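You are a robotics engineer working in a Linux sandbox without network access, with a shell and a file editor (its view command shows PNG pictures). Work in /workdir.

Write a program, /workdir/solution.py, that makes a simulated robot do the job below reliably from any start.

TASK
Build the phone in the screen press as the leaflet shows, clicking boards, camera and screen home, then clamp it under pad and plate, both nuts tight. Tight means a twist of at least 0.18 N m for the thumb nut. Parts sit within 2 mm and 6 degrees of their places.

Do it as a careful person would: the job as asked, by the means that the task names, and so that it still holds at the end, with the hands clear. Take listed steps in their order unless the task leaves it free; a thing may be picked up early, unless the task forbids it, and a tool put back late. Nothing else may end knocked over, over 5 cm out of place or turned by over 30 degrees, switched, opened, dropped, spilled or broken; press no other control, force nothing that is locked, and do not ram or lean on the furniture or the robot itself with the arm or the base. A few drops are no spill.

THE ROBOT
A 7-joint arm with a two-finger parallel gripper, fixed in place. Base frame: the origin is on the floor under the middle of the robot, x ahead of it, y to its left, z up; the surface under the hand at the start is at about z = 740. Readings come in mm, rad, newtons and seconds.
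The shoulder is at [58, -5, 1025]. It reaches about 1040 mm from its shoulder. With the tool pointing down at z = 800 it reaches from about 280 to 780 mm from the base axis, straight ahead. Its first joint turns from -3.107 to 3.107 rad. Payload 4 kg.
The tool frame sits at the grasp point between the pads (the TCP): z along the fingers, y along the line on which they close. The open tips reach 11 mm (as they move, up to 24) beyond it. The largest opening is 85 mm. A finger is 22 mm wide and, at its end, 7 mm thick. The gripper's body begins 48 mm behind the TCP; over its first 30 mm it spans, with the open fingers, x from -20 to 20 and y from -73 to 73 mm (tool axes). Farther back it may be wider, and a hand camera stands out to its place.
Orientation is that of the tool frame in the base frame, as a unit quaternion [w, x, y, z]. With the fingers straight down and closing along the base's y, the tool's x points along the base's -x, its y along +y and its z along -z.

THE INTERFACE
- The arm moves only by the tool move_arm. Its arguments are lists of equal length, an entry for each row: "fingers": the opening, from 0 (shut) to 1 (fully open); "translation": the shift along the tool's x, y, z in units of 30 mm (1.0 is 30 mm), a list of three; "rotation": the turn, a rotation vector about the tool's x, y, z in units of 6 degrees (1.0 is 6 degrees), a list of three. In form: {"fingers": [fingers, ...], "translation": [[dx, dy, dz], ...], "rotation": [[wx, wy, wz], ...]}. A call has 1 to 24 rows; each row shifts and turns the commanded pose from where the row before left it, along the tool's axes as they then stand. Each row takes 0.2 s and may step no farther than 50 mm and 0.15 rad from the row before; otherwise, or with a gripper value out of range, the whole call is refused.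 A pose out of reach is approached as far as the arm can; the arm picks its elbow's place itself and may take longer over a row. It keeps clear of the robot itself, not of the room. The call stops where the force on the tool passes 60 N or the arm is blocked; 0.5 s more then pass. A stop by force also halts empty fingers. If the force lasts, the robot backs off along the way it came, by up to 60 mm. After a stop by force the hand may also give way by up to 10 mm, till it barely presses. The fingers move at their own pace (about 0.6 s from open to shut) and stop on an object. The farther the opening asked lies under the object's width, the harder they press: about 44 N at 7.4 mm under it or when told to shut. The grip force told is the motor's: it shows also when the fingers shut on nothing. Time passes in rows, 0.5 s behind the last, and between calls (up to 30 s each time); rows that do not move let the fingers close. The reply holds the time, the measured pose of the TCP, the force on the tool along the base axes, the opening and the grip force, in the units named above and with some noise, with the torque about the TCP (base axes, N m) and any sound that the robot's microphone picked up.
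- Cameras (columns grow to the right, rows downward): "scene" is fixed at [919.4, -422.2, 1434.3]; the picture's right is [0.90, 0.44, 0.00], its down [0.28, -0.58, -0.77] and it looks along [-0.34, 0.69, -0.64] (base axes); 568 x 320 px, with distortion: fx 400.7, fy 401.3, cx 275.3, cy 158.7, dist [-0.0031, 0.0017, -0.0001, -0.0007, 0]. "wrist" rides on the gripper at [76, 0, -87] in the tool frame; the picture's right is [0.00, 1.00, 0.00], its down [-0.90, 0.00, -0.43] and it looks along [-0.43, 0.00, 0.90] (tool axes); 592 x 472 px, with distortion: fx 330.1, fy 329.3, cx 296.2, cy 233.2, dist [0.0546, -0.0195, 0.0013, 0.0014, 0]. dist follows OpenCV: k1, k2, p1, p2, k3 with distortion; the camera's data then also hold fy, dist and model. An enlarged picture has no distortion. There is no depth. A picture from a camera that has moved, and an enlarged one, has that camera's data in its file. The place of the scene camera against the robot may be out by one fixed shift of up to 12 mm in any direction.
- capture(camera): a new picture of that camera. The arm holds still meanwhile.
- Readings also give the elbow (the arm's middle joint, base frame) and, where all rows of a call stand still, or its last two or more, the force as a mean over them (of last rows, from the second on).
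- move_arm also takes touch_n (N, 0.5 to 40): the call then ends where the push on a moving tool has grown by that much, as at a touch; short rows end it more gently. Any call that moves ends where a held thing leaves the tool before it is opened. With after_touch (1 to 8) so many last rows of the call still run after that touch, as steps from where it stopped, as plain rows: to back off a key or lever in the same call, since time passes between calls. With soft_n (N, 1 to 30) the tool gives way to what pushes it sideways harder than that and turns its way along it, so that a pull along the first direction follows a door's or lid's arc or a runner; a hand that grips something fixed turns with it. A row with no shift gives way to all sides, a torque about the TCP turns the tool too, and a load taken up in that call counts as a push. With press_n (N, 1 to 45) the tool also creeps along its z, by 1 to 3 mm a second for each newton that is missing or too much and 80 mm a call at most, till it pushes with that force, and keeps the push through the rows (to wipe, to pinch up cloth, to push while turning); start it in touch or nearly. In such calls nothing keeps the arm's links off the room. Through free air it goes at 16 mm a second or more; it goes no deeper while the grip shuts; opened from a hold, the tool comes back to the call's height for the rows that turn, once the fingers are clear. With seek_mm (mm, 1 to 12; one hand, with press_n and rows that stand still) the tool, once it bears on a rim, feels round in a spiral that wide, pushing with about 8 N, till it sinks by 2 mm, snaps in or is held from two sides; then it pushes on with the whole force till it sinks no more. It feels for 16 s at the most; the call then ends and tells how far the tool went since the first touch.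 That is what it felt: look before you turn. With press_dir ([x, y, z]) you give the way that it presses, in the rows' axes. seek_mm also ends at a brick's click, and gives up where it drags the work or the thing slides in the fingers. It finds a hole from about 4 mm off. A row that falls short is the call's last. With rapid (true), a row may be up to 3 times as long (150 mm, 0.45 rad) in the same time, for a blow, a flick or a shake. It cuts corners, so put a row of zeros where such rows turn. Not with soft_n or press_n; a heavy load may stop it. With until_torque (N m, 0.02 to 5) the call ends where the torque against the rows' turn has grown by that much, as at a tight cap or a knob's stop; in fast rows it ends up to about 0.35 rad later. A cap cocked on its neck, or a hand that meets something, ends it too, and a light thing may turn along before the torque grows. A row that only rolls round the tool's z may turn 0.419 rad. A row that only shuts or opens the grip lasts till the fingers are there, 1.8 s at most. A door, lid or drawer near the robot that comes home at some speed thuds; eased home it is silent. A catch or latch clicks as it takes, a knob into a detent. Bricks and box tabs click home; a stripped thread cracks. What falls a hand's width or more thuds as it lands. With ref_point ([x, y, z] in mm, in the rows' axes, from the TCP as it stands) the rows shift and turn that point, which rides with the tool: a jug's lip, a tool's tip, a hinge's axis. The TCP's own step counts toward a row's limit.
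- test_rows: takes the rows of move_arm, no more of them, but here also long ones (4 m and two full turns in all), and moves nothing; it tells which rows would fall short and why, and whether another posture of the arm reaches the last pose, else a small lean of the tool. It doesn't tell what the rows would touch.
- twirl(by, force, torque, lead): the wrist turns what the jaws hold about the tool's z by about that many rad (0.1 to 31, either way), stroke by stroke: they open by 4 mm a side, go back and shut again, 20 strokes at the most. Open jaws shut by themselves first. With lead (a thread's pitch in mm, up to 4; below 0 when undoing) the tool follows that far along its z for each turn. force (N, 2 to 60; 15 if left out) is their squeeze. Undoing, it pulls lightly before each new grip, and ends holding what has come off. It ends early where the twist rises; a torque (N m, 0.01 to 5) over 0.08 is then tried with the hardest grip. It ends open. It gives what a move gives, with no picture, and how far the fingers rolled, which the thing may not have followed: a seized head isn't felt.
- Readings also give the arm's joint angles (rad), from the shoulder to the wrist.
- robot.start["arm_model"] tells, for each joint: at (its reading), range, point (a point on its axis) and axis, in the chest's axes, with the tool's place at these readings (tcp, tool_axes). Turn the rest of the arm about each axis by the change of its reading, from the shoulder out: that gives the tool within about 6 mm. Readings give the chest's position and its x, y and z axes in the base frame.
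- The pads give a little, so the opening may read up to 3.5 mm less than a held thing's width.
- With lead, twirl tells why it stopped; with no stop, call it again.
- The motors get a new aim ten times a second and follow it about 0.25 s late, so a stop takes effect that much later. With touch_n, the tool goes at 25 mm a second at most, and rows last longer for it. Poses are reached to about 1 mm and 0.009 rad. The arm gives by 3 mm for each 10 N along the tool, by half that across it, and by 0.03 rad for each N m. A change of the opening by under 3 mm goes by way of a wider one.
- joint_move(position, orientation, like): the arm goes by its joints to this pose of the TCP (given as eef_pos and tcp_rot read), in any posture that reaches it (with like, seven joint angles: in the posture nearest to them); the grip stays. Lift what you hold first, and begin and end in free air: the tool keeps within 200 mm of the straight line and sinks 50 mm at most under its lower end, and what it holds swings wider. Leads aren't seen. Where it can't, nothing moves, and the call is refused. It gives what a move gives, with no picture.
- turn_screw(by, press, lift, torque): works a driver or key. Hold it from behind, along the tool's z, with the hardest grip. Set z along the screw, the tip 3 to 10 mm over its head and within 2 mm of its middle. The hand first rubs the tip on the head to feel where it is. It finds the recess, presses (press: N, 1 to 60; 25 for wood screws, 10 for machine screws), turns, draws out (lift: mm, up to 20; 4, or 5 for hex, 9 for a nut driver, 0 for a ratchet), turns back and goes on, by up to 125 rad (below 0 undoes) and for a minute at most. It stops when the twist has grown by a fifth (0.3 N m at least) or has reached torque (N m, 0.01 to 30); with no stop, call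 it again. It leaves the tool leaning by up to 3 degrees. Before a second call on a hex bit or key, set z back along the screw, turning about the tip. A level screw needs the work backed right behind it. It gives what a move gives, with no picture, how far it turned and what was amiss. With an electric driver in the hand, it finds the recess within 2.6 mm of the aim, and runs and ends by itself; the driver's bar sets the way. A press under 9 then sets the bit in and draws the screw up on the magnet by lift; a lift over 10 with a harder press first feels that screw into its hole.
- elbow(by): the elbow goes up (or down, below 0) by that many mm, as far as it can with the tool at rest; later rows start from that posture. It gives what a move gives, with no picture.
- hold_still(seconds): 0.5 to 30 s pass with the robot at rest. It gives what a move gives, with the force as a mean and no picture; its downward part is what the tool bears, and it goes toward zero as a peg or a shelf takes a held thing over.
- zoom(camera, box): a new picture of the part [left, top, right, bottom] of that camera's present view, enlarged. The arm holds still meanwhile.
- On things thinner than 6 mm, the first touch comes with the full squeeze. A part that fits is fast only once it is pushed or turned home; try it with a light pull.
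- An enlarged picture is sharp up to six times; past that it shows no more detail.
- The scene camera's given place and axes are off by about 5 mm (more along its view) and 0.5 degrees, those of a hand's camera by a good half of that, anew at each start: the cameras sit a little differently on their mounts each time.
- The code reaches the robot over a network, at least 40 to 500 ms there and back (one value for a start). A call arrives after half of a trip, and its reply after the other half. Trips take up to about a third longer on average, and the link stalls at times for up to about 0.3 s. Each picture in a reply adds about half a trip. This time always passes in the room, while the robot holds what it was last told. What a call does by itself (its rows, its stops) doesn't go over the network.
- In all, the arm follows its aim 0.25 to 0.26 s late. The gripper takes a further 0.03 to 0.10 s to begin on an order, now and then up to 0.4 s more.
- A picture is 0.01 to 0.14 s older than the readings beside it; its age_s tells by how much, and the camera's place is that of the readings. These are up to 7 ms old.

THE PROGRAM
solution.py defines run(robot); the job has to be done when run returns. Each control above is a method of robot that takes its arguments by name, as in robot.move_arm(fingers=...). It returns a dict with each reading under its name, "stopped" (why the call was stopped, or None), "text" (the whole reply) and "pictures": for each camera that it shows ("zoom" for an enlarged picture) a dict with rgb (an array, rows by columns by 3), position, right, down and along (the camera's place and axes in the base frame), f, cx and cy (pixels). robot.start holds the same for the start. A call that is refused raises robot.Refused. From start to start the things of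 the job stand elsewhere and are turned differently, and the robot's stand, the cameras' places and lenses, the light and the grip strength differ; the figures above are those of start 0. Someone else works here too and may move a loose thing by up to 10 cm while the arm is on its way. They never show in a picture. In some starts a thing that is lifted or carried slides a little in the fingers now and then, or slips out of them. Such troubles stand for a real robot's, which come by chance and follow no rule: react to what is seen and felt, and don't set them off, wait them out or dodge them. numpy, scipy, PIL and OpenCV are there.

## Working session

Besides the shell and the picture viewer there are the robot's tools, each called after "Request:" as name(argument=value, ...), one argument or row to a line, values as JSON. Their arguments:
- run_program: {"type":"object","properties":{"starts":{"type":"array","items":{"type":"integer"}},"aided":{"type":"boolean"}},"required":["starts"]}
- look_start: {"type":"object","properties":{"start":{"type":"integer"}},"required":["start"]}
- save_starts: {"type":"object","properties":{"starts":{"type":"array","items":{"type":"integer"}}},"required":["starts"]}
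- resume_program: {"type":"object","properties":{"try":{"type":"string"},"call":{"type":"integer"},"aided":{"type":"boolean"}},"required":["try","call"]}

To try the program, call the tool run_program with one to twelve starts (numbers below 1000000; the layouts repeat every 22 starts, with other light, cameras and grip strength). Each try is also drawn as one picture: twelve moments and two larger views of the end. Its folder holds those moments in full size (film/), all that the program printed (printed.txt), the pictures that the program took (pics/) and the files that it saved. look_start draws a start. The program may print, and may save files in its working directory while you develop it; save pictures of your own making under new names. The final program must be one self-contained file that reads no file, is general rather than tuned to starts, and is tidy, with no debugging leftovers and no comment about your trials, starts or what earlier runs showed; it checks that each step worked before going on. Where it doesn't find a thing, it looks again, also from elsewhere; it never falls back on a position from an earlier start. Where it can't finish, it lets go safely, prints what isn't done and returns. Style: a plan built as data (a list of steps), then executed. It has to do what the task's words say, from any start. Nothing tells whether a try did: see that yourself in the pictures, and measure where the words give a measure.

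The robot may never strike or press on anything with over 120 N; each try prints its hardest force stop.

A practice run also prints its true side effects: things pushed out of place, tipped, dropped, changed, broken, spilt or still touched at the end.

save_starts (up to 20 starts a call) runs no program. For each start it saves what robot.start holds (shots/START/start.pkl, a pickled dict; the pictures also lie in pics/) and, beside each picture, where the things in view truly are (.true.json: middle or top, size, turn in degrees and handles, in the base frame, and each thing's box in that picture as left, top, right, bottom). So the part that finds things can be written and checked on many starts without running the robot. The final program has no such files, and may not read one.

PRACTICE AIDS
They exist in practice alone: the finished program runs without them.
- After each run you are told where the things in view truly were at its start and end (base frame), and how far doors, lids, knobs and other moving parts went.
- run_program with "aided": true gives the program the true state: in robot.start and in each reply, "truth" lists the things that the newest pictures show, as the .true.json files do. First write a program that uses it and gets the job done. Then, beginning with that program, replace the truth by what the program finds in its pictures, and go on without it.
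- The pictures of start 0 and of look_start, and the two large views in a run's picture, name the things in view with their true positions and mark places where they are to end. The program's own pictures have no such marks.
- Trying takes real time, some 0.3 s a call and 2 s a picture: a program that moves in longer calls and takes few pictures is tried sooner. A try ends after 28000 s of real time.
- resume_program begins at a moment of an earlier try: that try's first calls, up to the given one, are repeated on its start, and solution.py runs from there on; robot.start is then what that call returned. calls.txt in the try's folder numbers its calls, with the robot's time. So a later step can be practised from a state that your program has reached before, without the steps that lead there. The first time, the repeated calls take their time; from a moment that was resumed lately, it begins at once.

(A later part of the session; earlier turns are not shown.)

```bash
cd /workdir && cat src/30_models.py src/50_bench.py
```

```text
# -------------------------------------------------------------------- models

BRIGHT, DARK = 1, -1


@dataclass
class Face:
    """A flat, convex patch of a thing, as seen from above."""
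    outline: np.ndarray
    z: float
    colour: str = None
    contrast: int = 0
    near_z: float = None
    edges: bool = True


def rectangle(xs, ys, z, colour=None, contrast=0, chamfer=0.0, **options):
    """near_z is the height of the edge that shows on the sides facing the camera (nan: none)."""
    (x0, x1), (y0, y1) = (span if isinstance(span, tuple) else (-span, span) for span in (xs, ys))
    c = chamfer
    outline = [(x0 + c, y0), (x1 - c, y0), (x1, y0 + c), (x1, y1 - c),
               (x1 - c, y1), (x0 + c, y1), (x0, y1 - c), (x0, y0 + c)]
    return Face(np.array(outline if c else outline[::2], float), z, colour, contrast, **options)


def disc(x, y, radius, z, colour=None, contrast=0, **options):
    count = int(np.clip(4 * round(radius), 4, 28))
    angles = 2 * np.pi * (np.arange(count) + 0.5) / count
    ring = radius / math.cos(math.pi / count) * np.c_[np.cos(angles), np.sin(angles)]
    return Face(ring + (x, y), z, colour, contrast, **options)


def depth_inside(outline, points):
    sides = np.roll(outline, -1, axis=0) - outline
    inward = unit(np.c_[-sides[:, 1], sides[:, 0]])
    return ((points[:, None, :2] - outline) * inward).sum(axis=2).min(axis=1)


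class Model:
    """The size of a thing, with sample points on its edges and colours."""

    def __init__(self, size, faces, symmetric=False, stands_on=None):
        self.size = np.array(size, float)
        self.faces = faces
        self.symmetric = symmetric
        self.radius = math.hypot(*size[:2]) / 2
        self.edges = self.sample_edges()
        self.colours = self.sample_colours(stands_on)

    def sample_edges(self):
        rows = []
        pitch = max(2.0, self.radius / 14)
        for face in self.faces:
            breadth = np.ptp(face.outline, axis=0).min()
            near_z = face.z if face.near_z is None else face.near_z
            for start, end in zip(face.outline, np.roll(face.outline, -1, axis=0)):
                length = np.linalg.norm(end - start)
                tangent = (end - start) / length
                slanted_corner = len(face.outline) == 8 and 0.1 < abs(tangent[0]) < 0.9 and breadth > 20
                if not face.edges or slanted_corner or length < 1.2 < np.ptp(face.outline, axis=0).max() / 4:
                    continue
                count = max(1, round(length / pitch))
                for u in (np.arange(count) + 0.5) / count:
                    rows.append((*(start + u * (end - start)), face.z, *tangent, 0, tangent[1], -tangent[0], 0,
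                                 length / count, face.contrast, breadth, near_z))
        rows = np.array(rows)
        return dict(point=rows[:, 0:3], tangent=rows[:, 3:6], normal=rows[:, 6:9], length=rows[:, 9],
                    contrast=rows[:, 10], breadth=rows[:, 11], near_z=rows[:, 12])

    def edges_seen_from(self, eye, window):
        """The edges that show from there and are coarse enough for a search window that wide."""
        edges = dict(self.edges)
        sight = unit(eye - edges["point"])
        facing = (sight * edges["normal"]).sum(axis=1) > 0.03
        edges["point"] = np.c_[edges["point"][:, :2], np.where(facing, edges["near_z"], edges["point"][:, 2])]
        use = (~np.isnan(edges["point"][:, 2]) & (sight[:, 2] > 0.25)
               & ((edges["breadth"] > 1.2 * window) | (edges["length"] > 2 * edges["breadth"])))
        return {key: value[use] for key, value in edges.items()}

    def sample_colours(self, stands_on):
        """Groups of (colour, whether it is wanted there, points); the last group lies just outside."""
        half = self.size[:2] / 2
        step = max(0.7, self.radius / 60)
        grid = corners(spaced(-half[0], half[0], step), spaced(-half[1], half[1], step), [0])
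        names = np.full(len(grid), "", object)
        inset = min(1.2, self.radius / 14)
        for face in self.faces:
            depth = depth_inside(face.outline, grid)
            names[depth > -inset] = ""
            names[depth > inset] = face.colour or ""
            grid[depth > inset, 2] = face.z
        dice = np.random.default_rng(0)
        groups = [(name, True, dice.permutation(grid[names == name])[:24]) for name in sorted(set(names) - {""})]
        around = half + 3 + self.radius / 30
        ring = corners(spaced(-around[0], around[0], around[0] / 3), spaced(-around[1], around[1], around[1] / 2.5),
                       [self.size[2] / 2])
        ring = ring[np.isclose(abs(ring[:, :2]), around).any(axis=1)]
        body = self.faces[0].colour
        if stands_on:
            return groups + [(stands_on, True, ring)]
        return groups + ([(body, False, ring)] if body else [])

    def top(self, pose):
        """The box that stands for the thing in a relief."""
        if tilt_of(pose) < 30:
            return pose @ shift(z=self.size[2]), self.size[:2] / 2
        frame = shift(*self.middle(pose)) @ turn(Z, heading_of(pose[:3, 2]))
        points = carry(inverse(frame) @ pose, self.hull())
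        return frame @ shift(z=points[:, 2].max()), abs(points[:, :2]).max(axis=0)

    def tops(self, pose):
        return [self.top(pose)]

    def middle(self, pose):
        return carry(pose, (0, 0, self.size[2] / 2))

    def hull(self, step=10.0):
        x, y, z = self.size
        return box_skin(((-x / 2, x / 2), (-y / 2, y / 2), (0, z)), step)


def top_box(frame, xs, ys, z):
    return frame @ shift(np.mean(xs), np.mean(ys), z), (np.ptp(xs) / 2, np.ptp(ys) / 2)


class Housing(Model):
    """A tray, parted into bays by ribs."""

    def tops(self, pose):
        if tilt_of(pose) > 30:
            return [self.top(pose)]
        return ([top_box(pose, (-64, 64), (-30, 30), FLOOR)] + [top_box(pose, *rib, RIB_TOP) for rib in RIBS]
                + [top_box(pose, *wall, RIM_TOP) for wall in WALLS])


def circle(radius, z, count):
    angles = np.linspace(0, 2 * np.pi, count, endpoint=False)
    return np.c_[radius * np.cos(angles), radius * np.sin(angles), np.full(count, z)]


class Nut(Model):
    """A knurled head on a collar; it may lie any way up."""

    DRUMS = ((13.2, 6.0, 16.0), (8.0, 0.0, 6.0))
    RIMS = ((13.0, 15.8, 36), (13.0, 6.2, 36), (7.9, 0.1, 24), (3.3, 16.0, 16), (3.3, 0.0, 16))

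    def __init__(self):
        super().__init__((26.4, 26.4, 16), [disc(0, 0, 13, 16, "gold")], symmetric=True)

    def drums(self):
        return [np.vstack([circle(radius, z, 20) for z in ends]) for radius, *ends in self.DRUMS]

    def hull(self, step=None):
        return np.vstack(self.drums())

    def edges_seen_from(self, eye, window):
        points = np.vstack([circle(*rim) for rim in self.RIMS])
        tangents = unit(np.cross(Z, points))
        for radius, low, high in self.DRUMS:
            for side in (1, -1):
                flank = side * radius * unit(np.cross(Z, eye))
                points = np.vstack([points, flank + np.outer(spaced(low + 1.5, high - 1.5, 2), Z)])
        tangents = np.vstack([tangents, np.tile(Z, (len(points) - len(tangents), 1))])
        sight = unit(eye - points)
        path = points[:, None] + np.arange(1.0, 30)[:, None] * sight[:, None]
        hidden = np.any([(np.hypot(path[..., 0], path[..., 1]) < radius - 0.3) & (path[..., 2] > low)
                         & (path[..., 2] < high) for radius, low, high in self.DRUMS], axis=(0, 2))
        normals = np.cross(tangents, sight)
        use = ~hidden & (np.linalg.norm(normals, axis=1) > 0.45)
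        return dict(point=points[use], tangent=tangents[use], normal=unit(normals[use]),
                    length=np.full(use.sum(), 1.5), contrast=np.zeros(use.sum()))


NONE = math.nan
BOARD_THICKNESS = 6.0
PRESS_TOP = 20.0
BRACKET_TOP = 24.0
STUD_X, STUD_TOP = 82.0, 54.0
FLOOR, RIB_TOP, RIM_TOP = 2.0, 4.3, 5.3
PART_HEIGHT = 5.0
LEAFLET = (420.0, 306.0)

BRACKETS = [(tuple(sorted((sx * xs[0], sx * xs[1]))), tuple(sorted((sy * ys[0], sy * ys[1]))))
            for sx in (1, -1) for sy in (1, -1) for xs, ys in (((43.8, 69.8), (30.1, 35.8)), ((64.1, 69.8), (9.8, 35.8)))]

WALLS = [((-64, 64), (-30, -28)), ((-64, 64), (28, 30)), ((-64, -60), (-30, 30)), ((60, 64), (-30, 30))]
RIBS = [((-39.6, -38.8), (-27, 27)), ((22.7, 23.5), (-27, 27)), ((41.8, 42.6), (13.5, 27)),
        ((-59, -40.5), (13.55, 14.35)), ((-59, -40.5), (-10.6, -9.8)), ((24.5, 59), (12.05, 12.85))]

# The blocks that the job board has for its parts: middle, half size and height.
BLOCKS = {
    "screen": ((-205, 2), (60, 26), 5),
    "plate": ((0, -90), (93, 22), 7),
    "main board": ((-160, -90), (15.5, 17.5), 7),
    "battery": ((-245, -90), (28, 25.5), 7),
    "charging board": ((140, -95), (7.7, 9), 7),
    "camera": ((190, -95), (6, 5), 7),
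    "card reader": ((240, -95), (6.4, 5), 7),
    "speaker": ((165, -40), (7.7, 6), 7),
    "motor": ((215, -40), (7.7, 4.2), 7),
}


MODELS = {
    "board": Model((620, 280, BOARD_THICKNESS), [
        rectangle(310, 140, BOARD_THICKNESS, "blue", chamfer=12, near_z=NONE),
    ], symmetric=True),
    "press": Model((196, 96, PRESS_TOP), [
        rectangle(97.7, 47.7, PRESS_TOP - 1.5, "black", DARK, near_z=NONE),
        *[rectangle(xs, ys, BRACKET_TOP - 0.4, "lime", BRIGHT) for xs, ys in BRACKETS],
    ], symmetric=True, stands_on="blue"),
    "housing": Housing((128, 60, RIM_TOP), [
        rectangle(64, 30, RIM_TOP, None, chamfer=6),
        rectangle(60, 28, FLOOR, "pale", edges=False),
        rectangle((-56.25, -43.25), (17.0, 25.2), FLOOR, "peach"),
        rectangle((-56.25, -43.25), (-5.45, 9.15), FLOOR, "lilac"),
        rectangle((-56.25, -43.25), (-24.95, -13.95), FLOOR, None, DARK),
        rectangle((45.9, 56.9), (15.7, 25.1), FLOOR, "pink"),
        rectangle((30.05, 53.75), (-21.2, 4.8), FLOOR, "mint"),
        *[rectangle(*rib, RIB_TOP, None, DARK, near_z=FLOOR) for rib in RIBS],
    ]),
    "main board": Model((35, 39, PART_HEIGHT), [
        rectangle(17.5, 19.5, 2.8, "green", near_z=NONE),
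        rectangle((-17, -12), (8, 18.5), 5, "pale", BRIGHT),
        rectangle((-7.0, -1.1), (8.9, 14.9), 3.8, "black", DARK, near_z=2.8),
        rectangle((3, 16.5), (5, 18.5), 5, "black", DARK, near_z=2.8),
        rectangle((-16.3, 2.7), (-18.2, -1.2), 5, "pale", BRIGHT),
        rectangle((6.1, 16.3), (-18.2, -7.2), 5, "pale", BRIGHT),
    ]),
    "card reader": Model((16.8, 13.8, PART_HEIGHT), [
        rectangle(8.3, 6.8, 4.9, "pale", BRIGHT),
        *[rectangle((x - 1, x + 1), 3.9, 5, "straw", DARK) for x in (-4.5, 0, 4.5)],
    ], symmetric=True),
    "camera": Model((16.2, 13.8, PART_HEIGHT), [
        rectangle(8.1, 6.9, 4.2, "red"),
        disc(0, 0, 5.6, 5, "black", DARK, near_z=4.2),
        disc(0, 0, 2.55, 5),
    ], symmetric=True),
    "charging board": Model((19.3, 22, PART_HEIGHT), [
        rectangle(9.65, 11, 2.8, "navy"),
        rectangle((-9.5, -1.8), 4.3, 4.6, "pale", BRIGHT, chamfer=1.2, near_z=NONE),
        rectangle((5.4, 8.7), 9.5, 5, "black", DARK, near_z=2.8),
    ]),
    "motor": Model((19.3, 12.3, PART_HEIGHT), [
        rectangle(9.6, 6.1, 4.9, "orange"),
        rectangle(4.9, 5.05, 5, "orange"),
    ], symmetric=True),
    "speaker": Model((19.3, 16.2, PART_HEIGHT), [
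        rectangle(9.65, 8.1, 4.9, "black", DARK, near_z=NONE),
        rectangle(6.8, 5.4, 5, None, edges=False),
        *[disc(2.06 * i, 2.38 * j, 0.65, 5, None, BRIGHT) for i in range(-3, 4) for j in range(-2, 3)],
    ], symmetric=True),
    "battery": Model((60, 55, PART_HEIGHT), [
        rectangle(30, 27.5, 5, "black", near_z=NONE),
        rectangle((-25, 16), (-20, 20), 5, None, edges=False),
        rectangle((21.3, 30), 27.5, 5, "yellow", BRIGHT),
        rectangle((24, 28.8), 8.25, 5, None, DARK),
    ]),
    "screen": Model((128, 60, 4.8), [
        rectangle(64, 30, 4.4, "black", DARK, chamfer=6, near_z=NONE),
        disc(51.5, 20.5, 2.7, 4.6, "navy", BRIGHT),
        rectangle((56.6, 58.8), 8, 4.6, None, BRIGHT),
        Face(np.array([(61, -10.5), (43.5, -28), (61, -28)]), 4.6, "red", BRIGHT),
    ]),
    "pad": Model((118, 52, 8), [rectangle(59, 26, 8, "yellow", near_z=NONE)], symmetric=True),
    "plate": Model((190, 48, 8), [
        rectangle(95, 24, 8, "pale"),
        disc(-STUD_X, 0, 4.1, 8, None, DARK), disc(STUD_X, 0, 4.1, 8, None, DARK),
    ], symmetric=True),
    "nut": Nut(),
}


def other_sides(name, colour, stands):
    """A part as it looks on its face and, if it can stand so, on its long and on its short edge."""
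    x, y, z = MODELS[name].size
    back = Model((x, y, z), [rectangle(x / 2, y / 2, z - 0.4, colour, near_z=NONE)], symmetric=True)
    edges = [Model((length, z, height), [rectangle(length / 2, z / 2 - 0.2, height, colour, near_z=near)
                                         for near in (0, height)], symmetric=True)
             for length, height in ((x, y), (y, x)) if stands]
    return [back, *edges]


# The parts that are small enough to tumble when they fall.
OTHER_SIDES = {name: other_sides(name, colour, stands) for name, colour, stands in [
    ("main board", "green", False), ("charging board", "navy", False), ("card reader", "pale", True),
    ("camera", "red", True), ("motor", "orange", True), ("speaker", "slate", True)]}


# --------------------------------------------------------------------- bench

NOMINAL_TABLE = 740.0
PRESS_ON_BOARD = shift(0, 40, BOARD_THICKNESS)
EASY_REACH = 720.0


@dataclass(eq=False)
class Thing:
    """A thing as last seen.

    `model` is the side of it that is up. `grounded`: it lies level on something
    whose height is known. `fitted`: it is in its place. `doubted`: it was missed
    when the hand came for it. `tumbled`: it may have turned over.
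    """
    name: str
    model: Model
    pose: np.ndarray = None
    grounded: bool = False
    fitted: bool = False
    doubted: bool = False
    tumbled: bool = False

    @property
    def middle(self):
        return self.model.middle(self.pose)

    @property
    def sides(self):
        """The sides that may be up, its face first."""
        return [MODELS[self.name.rstrip(" 12")], *OTHER_SIDES.get(self.name, ())]

    @property
    def face_up(self):
        return self.model is self.sides[0]


class Bench:
    """Where everything was last seen."""

    def __init__(self, names):
        self.things = {name: Thing(name, MODELS[name.rstrip(" 12")]) for name in ("press", *names)}
        self.press = self.things["press"]
        self.press.fitted = True
        self.board = self.leaflet = None

    def known(self, *without):
        return [thing for thing in self.things.values() if thing.pose is not None and thing not in without]

    def relief(self, *without):
        boxes = [MODELS["board"].top(self.board), self.leaflet]
        boxes += [(self.board @ shift(x, y, BOARD_THICKNESS + height), half) for (x, y), half, height in BLOCKS.values()]
        if self.press not in without:
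            boxes += [top_box(self.press.pose, xs, ys, BRACKET_TOP) for xs, ys in BRACKETS]
            boxes += [(self.press.pose @ shift(side * STUD_X, 0, STUD_TOP), (4, 4)) for side in (1, -1)]
        return Relief(self.board[2, 3], boxes + [box for thing in self.known(*without) for box in thing.model.tops(thing.pose)])

    def higher(self, thing, pose):
        """The things that would hide parts of it, if it lay there."""
        return [other for other in self.known(thing) if other.middle[2] > thing.model.middle(pose)[2] + 1]

    def lying_on(self, thing):
        top = Relief(-math.inf, [thing.model.top(thing.pose)])
        return [other for other in self.known(thing)
                if -4.5 < top.clearance(carry(other.pose, other.model.hull(4)), -0.5) < 8]

    def free_spots(self, thing):
        """Level poses on the board with room for the thing, the roomy and handy ones first."""
        cell = 4.0
        xs, ys = (np.arange(-half, half + 1, cell) for half in MODELS["board"].size[:2] / 2)
        grid = carry(self.board, corners(xs, ys, [BOARD_THICKNESS]))
        taken = abs(self.relief(thing).heights(grid, cell / 2) - grid[:, 2]) > 0.5
        spots = []
        for yaw, border, penalty in [(yaw, *room) for yaw in (0, 90) for room in ((38, 0), (24, 60), (13, 220), (4, 500))]:
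            size = (thing.model.size[:2] + 2 * border)[::-1 if yaw == 0 else 1]
            blocked = cv2.dilate(taken.reshape(len(xs), -1).astype(np.uint8),
                                 np.ones(tuple(np.ceil(size[::-1] / cell).astype(int) | 1), np.uint8),
                                 borderType=cv2.BORDER_CONSTANT, borderValue=1)
            for point in grid[blocked.ravel() == 0]:
                far = max(np.linalg.norm(flat(point)) - EASY_REACH, 0)
                spots.append((penalty + np.linalg.norm(point - thing.middle) + 6 * far, yaw, point))
        chosen = []
        for _, yaw, point in sorted(spots, key=lambda spot: spot[0]):
            if len(chosen) < 24 and all(yaw != other or np.linalg.norm(point - place) > 25 for other, place in chosen):
                chosen.append((yaw, point))
        return [level_pose(point, yaw_of(self.board) + yaw) for yaw, point in chosen]


class Eyes:
    """Aims the hand camera and takes its pictures."""

    def __init__(self, robot, arm, bench):
        self.robot, self.arm, self.bench = robot, arm, bench
        self.lens = View(robot.start["pictures"]["wrist"])
        self.camera = inverse(arm.pose) @ self.lens.told
        self.frame = np.array(self.lens.rgb.shape[1::-1])
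        self.mount = np.eye(4)
        self.gains = np.ones(3)

    def pixels(self, tool, points):
        self.lens.pose = tool @ self.camera @ self.mount
        return self.lens.project(np.asarray(points, float))

    def snap(self, points=None):
        """A picture, enlarged so that it just holds the points."""
        if points is None:
            reply = self.robot.capture(camera="wrist")
        else:
            pixels = np.clip(self.pixels(self.arm.pose, points), 0, self.frame)
            half = self.frame / 2 * np.clip((np.ptp(pixels, axis=0) / self.frame).max(), 1 / 5, 0.95)
            middle = np.clip((pixels.min(axis=0) + pixels.max(axis=0)) / 2, half, self.frame - half)
            box = np.r_[middle - half, middle + half].astype(int).tolist()
            reply = self.robot.zoom(camera="wrist", box=box)
        view = View(reply["pictures"]["wrist" if points is None else "zoom"], self.mount, self.gains)
        self.arm.pose = view.told @ inverse(self.camera)
        self.arm.listen(reply)
        for box in finger_boxes(self.arm.gap) + [PALM]:
            view.hide(self.arm.pose, box, 0.4)
        return view

    def tool_for(self, eye, yaw, lean):
        tool = pointing_down(yaw) @ turn(Y, lean)
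        return shift(*(eye - carry(tool, place_of(self.camera)))) @ tool

    def overview(self, eye, point):
        """A picture from high above all things, from as near to that place as the arm gets."""
        for pull in range(0, 330, 30):
            nearer = eye - pull * unit(flat(eye))
            sight = unit(point - nearer)
            lean = math.degrees(math.acos(self.camera[2, 2]) - math.acos(-sight[2]))
            tool = self.tool_for(nearer, heading_of(sight), lean)
            if self.arm.reaches(tool, 0):
                break
        self.arm.travel(tool, Relief(NOMINAL_TABLE + LEAFLET[1] - 30, []))
        return self.snap()

    def vantages(self, point, distance, prefer):
        """Two tool poses that show the point from its left and right, turned as nearly like `prefer` as may be."""
        relief = self.bench.relief()
        hand, margins = hand_points(self.arm.gap)
        options = [(angle_between(pointing_down(yaw) @ turn(Y, lean), prefer) + 2 * abs(lean) + 90 * (0.3 - ahead),
                    yaw, lean, ahead)
                   for yaw in yaw_of(prefer @ FLIP) + np.arange(0, 360, 15)
                   for lean in (0, 15, 30, 45, -15) for ahead in (0.3, 0.0, -0.2, 0.55)]
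        for _, yaw, lean, ahead in sorted(options, key=lambda option: option[0] + 999 * (option[3] > 0.3)):
            eyes = point + carry(pointing_down(yaw), distance * np.array([(ahead, 0.36, -1), (ahead, -0.36, -1)]))
            poses = [self.tool_for(eye, yaw, lean) for eye in eyes]
            sights = np.vstack([np.linspace(point + Z * 12, eye, 30)[6:] for eye in eyes])
            if (0.18 < self.pixels(poses[0], point)[1] / self.frame[1] < 0.56
                    and all(self.arm.reaches(pose, 10) for pose in poses)
                    and all(relief.clearance(carry(pose, hand), margins + 8) > 10 for pose in poses)
                    and relief.clearance(sights) > 0):
                return sorted(poses, key=lambda pose: np.linalg.norm(place_of(pose) - place_of(self.arm.aim)))
        raise Trouble("there is no place from which to look")

    def look(self, point, radius, aside=0.0):
        """Two enlarged pictures of a disc round the point; `aside` turns the camera from its usual heading."""
        if self.arm.opening < FULL_GAP:
            self.arm.open_clear(self.bench.relief())
        prefer = pointing_down(yaw_of(self.bench.board) - 90 + aside)
        views = []
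        for pose in self.vantages(point, np.clip(2.3 * radius, 170, 360), prefer):
            self.arm.travel(pose, self.bench.relief())
            views.append(self.snap(point + circle(radius, 0, 12)))
        return views
```

```bash
cd /workdir && cat t_ident.py droplib.py x_drop.py dev_tail.py; cat build.sh
```

```text
from droplib import *
import sys
from multiprocessing import Pool
cv2.setNumThreads(1)
C=drop_cases(); rng=np.random.default_rng(1); INV={v:k for k,v in NAMES.items()}
def finder_of(c):
    b=Bench(THINGS); b.board=c['board']; b.leaflet=(shift(9e3),(1,1))
    for k in ('press','housing'): b.things[k].pose=c['poses'][k]
    return Finder(None,None,b,None)
def one(j):
    k,n=j; c=C[k]; f=finder_of(c); th=f.bench.things[n]; th.tumbled=True; t0=time.time()
    pose,q,side=f.identify(th,views_of(c),level_pose(c['guess']-Z*2.5,-45),25)
    return k,n,c['truth']['tilt'],side.middle(pose)-c['truth']['centre'],tilt_of(pose),q,time.time()-t0,pose,th.sides.index(side)
if sys.argv[1]=='true': jobs=[(c['k'],c['name']) for c in C]
else:
    jobs=[]
    for n in list(OTHER_SIDES)+['battery','screen']:
        r=MODELS[n].radius
        ks=[c['k'] for c in C if c['tag']=='dropped' and c['name']!=n and (MODELS[c['name']].radius<20)==(r<20) and np.linalg.norm((c['guess']-c['poses']['press'][:3,3])[:2])<125
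            and all(np.linalg.norm((np.array(t['centre'])-c['guess'])[:2])>45+r for t in c['all'] if t['name']==INV[n])]
        jobs+=[(int(k),n) for k in rng.permutation(ks)[:int(sys.argv[1])]]
if __name__=='__main__':
    with Pool(2) as p: R=p.map(one,jobs,1)
    pickle.dump(R,open('/tmp/R.pkl','wb'))
    for k,n,t,e,tt,q,dt,p,s in R:
        if sys.argv[1]=='true':
            want=0 if t<65 else 1 if t>115 else 2
            if min(s,2)!=want or np.linalg.norm(e)>2.6 or abs(tt-(t,180-t,abs(t-90))[want])>7 or q<0.5: print(k,n,t,'side',s,e.round(1),round(tt),'q',round(q,2))
        elif q>0.25: print(k,n,'side',s,round(tt),'q',round(q,2))
    print(len(R),'time',np.mean([r[6] for r in R]).round(1),max(r[6] for r in R))
from offlib import *
import time
def unpack(d,mount,gains):
    t=d['told']; v=View(dict(rgb=cv2.imdecode(d['png'],1),f=d['f'][0],fy=d['f'][1],cx=d['c'][0],cy=d['c'][1],position=t[:3,3],right=t[:3,0],down=t[:3,1],along=t[:3,2]),mount,gains)
    v.open=cv2.imdecode(d['open'],0).astype(np.float32); return v
def drop_cases():
    out=[]
    for f in sorted(glob.glob('/workdir/runs/023_*/drops.pkl')):
        for c in pickle.load(open(f,'rb')): c['start']=f.split('start')[1].split('/')[0]; out.append(c)
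    for k,c in enumerate(out): c['k']=k
    return out
def views_of(c): return [unpack(d,c['mount'],c['gains']) for d in c['views']]
def sheet(ims,cols,name='v/m1.png'):
    ims=list(ims)
    while len(ims)%cols: ims.append(ims[0]*0)
    save(name,np.vstack([np.hstack(ims[k:k+cols]) for k in range(0,len(ims),cols)]))
def crop(v,im,c,size=200,r=None):
    p=v.project(np.array(c['truth']['centre'],float)); r=int((r or MODELS[c['name']].radius*1.25+4)/v.pixel_size(np.array(c['truth']['centre'])))
    im=cv2.resize(cv2.getRectSubPix(im,(2*r,2*r),tuple(map(float,p))),(size,size),interpolation=cv2.INTER_AREA)
    cv2.putText(im,f"{c['k']} {c['name'][:6]} {c['truth']['tilt']}",(2,12),0,0.45,(255,255,255),1,cv2.LINE_AA); return im

# ---- experiment: roll parts over, let go of them on the way, record how they look
import pickle
_follow=Arm.follow
def follow(self,poses,rest=0,**o):
    if DEV.get('drop') is not None and len(poses)>5:
        u=DEV.pop('drop'); k=max(int(u*len(poses)),2); first=max(k-4,0)
        if first: _follow(self,poses[:first])
        DEV['drop_row']=(k-first-1)
        r=_follow(self,poses[first:k+2],rest=1)
        self.opening=min(self.opening+16,85); print('    ! let go in row',k,'of',len(poses),'z',round(poses[k][2,3]-746))
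        return dict(r,stopped='dropped on purpose')
    return _follow(self,poses,rest,**o)
Arm.follow=follow
class Dropper:
    def __init__(s,r): s.r=r; s.start=r.start; s.Refused=r.Refused
    def __getattr__(s,n):
        def call(**k):
            if n=='move_arm' and DEV.get('drop_row') is not None:
                j=DEV.pop('drop_row'); k['fingers']=[f if i<j else min(f+16/85,1) for i,f in enumerate(k['fingers'])]
            return getattr(s.r,n)(**k)
        return call
def pack(v):
    return dict(png=cv2.imencode('.png',v.raw)[1],f=v.focal,c=v.centre,told=v.told,open=cv2.imencode('.png',v.open.astype(np.uint8))[1])
def run(robot):
    robot=Dropper(Spy(robot)); job=Job(robot); arm,hands,eyes,bench=job.arm,job.hands,job.eyes,job.bench
    dice=np.random.default_rng(int(robot.start['pictures']['wrist']['rgb'].sum())); log=[]
    def truth(thing):
        for k in range(2):
            if k: arm.open_clear(bench.relief()); eyes.overview(thing.middle+(-60,0,420),thing.middle)
            else: robot.capture(camera='scene')
            T=[t for t in DEV['truth'] if NAMES.get(t['name'])==thing.name]
            if T: return T[0]
    def record(thing,tag):
        t=truth(thing); print('  truth',tag,thing.name,t and (carry(inverse(bench.press.pose),t['centre']).round(),t['yaw'],t['tilt']))
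        if not t: return
        thing.pose=level_pose(np.array(t['centre'])-Z*2.5,t['yaw'])
        for aside in (0,70):
            c=np.array(t['centre'])+dice.normal(0,(6,6,3))
            try: views=eyes.look(c,thing.model.radius+27,aside)
            except Trouble as e: print(e); continue
            log.append(dict(name=thing.name,tag=tag,truth=t,all=DEV['truth'],guess=c,views=[pack(v) for v in views],mount=eyes.mount,gains=eyes.gains,
                 poses={n:x.pose for n,x in bench.things.items()},board=bench.board))
        pickle.dump(log,open('drops.pkl','wb'))
        return t
    for step in PLAN[:2]:
        for _ in range(3):
            if job.attempt(step,getattr(job,step.action),step): job.done.add(step); break
            job.recover()
    def one(step):
        thing=job.things[step.thing]; job.finder.find(thing)
        if thing.name in BACKS and thing.name!='battery' and dice.random()<0.5:
            print('  rolled',hands.roll_over(thing),clock())
            guess=thing.pose; t=record(thing,'rolled')
            if t and t['tilt']>170:
                thing.model=BACKS[thing.name]; views=eyes.look(thing.middle,thing.model.radius+12)
                pose,q=locate(thing.model,views,thing.pose,10); print('  back q',round(q,2),against_truth(thing,pose),'guess',(guess-pose)[:2,3])
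                thing.pose=pose; job.finder.ground(thing,views,q)
            elif t and t['tilt']>10: return
            else: job.finder.find(thing)
        grip,place,lack=job.direct_way(step) or (next(g for g in flat_grips(thing.model,(3.4,)) if hands.can_pick(thing,g,bench.relief(thing))),job.places(step)[0],0)
        hands.pick(thing,grip)
        DEV['drop']=dice.uniform(0.45,0.9)
        try: hands.bring(place,9)
        except Trouble as e: print('  ',e)
        DEV['drop']=None; hands.held=hands.grip=None; arm.aim=arm.pose; arm.rise(20)
        record(thing,'dropped')
    steps=[PLAN[2]]+[PLAN[k] for k in dice.permutation([3,4,5,6,7])]+[PLAN[dice.choice([8,9])]]
    for step in steps:
        print('==',step,clock())
        if not job.attempt(step,one,step): job.recover()
    print(clock())


# ---- dev
import traceback
NAMES={'phone housing':'housing','card reader':'card reader','loudspeaker':'speaker','vibration motor':'motor','phone battery':'battery','foam pad':'pad','pressure plate':'plate','main board':'main board','charging board':'charging board','selfie camera':'camera','new screen':'screen','thumb nut':'nut','screen press':'press','blue job board':'board'}
np.set_printoptions(precision=2,suppress=True,linewidth=170)
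DEV=dict(truth=[],time=0,calls=0,pics=0)
def note(*a): print(*[round(float(x),2) if isinstance(x,(float,np.floating)) else x for x in a])
def desc(pose): return f"{place_of(pose)} yaw {yaw_of(pose):.1f} tilt {tilt_of(pose):.1f}"
def brief(r):
    keys=('time','eef_pos','tcp_rot','contact_force','wrist_torque','finger_gap','finger_force','joint angles','elbow','chest','mean force','truth','joints allow')
    return ' | '.join(l for l in r['text'].split('\n') if l and not l.startswith(keys))[:300]
def clock(): return f"t={DEV['time']:.0f} calls={DEV['calls']} pics={DEV['pics']}"
def against_truth(thing,pose):
    T=[t for t in DEV['truth'] if NAMES.get(t['name'])==thing.name.rstrip(' 12')]
    if not T: return f'at {thing.model.middle(pose).round(1)} tilt {tilt_of(pose):.0f}'
    m=thing.model.middle(pose); t=min(T,key=lambda t:np.linalg.norm(m-t['centre']))
    return f"err {(m-t['centre']).round(1)} yaw {0 if 'nut' in thing.name else wrap(yaw_of(pose)-t['yaw'],180 if thing.model.symmetric else 360):.0f} tilt {tilt_of(pose):.0f}/{t['tilt']}"
class Spy:
    def __init__(s,r): s.r=r; s.start=r.start; s.Refused=r.Refused
    def __getattr__(s,n):
        def call(**k):
            o=getattr(s.r,n)(**k); DEV['calls']+=1; DEV['time']=o.get('time',DEV['time'])
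            DEV['now']=o.get('truth',[])
            if n in('zoom','capture'): DEV['truth']=o.get('truth',[]); DEV['pics']+=1
            b=brief(o)
            if n=='move_arm' and ('heard' in b or o['stopped'] and 'touch_n' not in k or 'left' in b or 'reach' in b): print('    !',DEV['calls'],b)
            return o
        return call
_run=run
def run(robot):
    _run(Spy(robot)); print(clock())
#!/bin/bash
# dev: with notes; final: notes stripped
cd /workdir
if [ "$1" = final ]; then cat src/*.py | grep -v -E '^\s*note\(' > solution.py; else cat src/*.py dev_tail.py $1 > solution.py; fi
python -c "import solution" && wc -l solution.py
```

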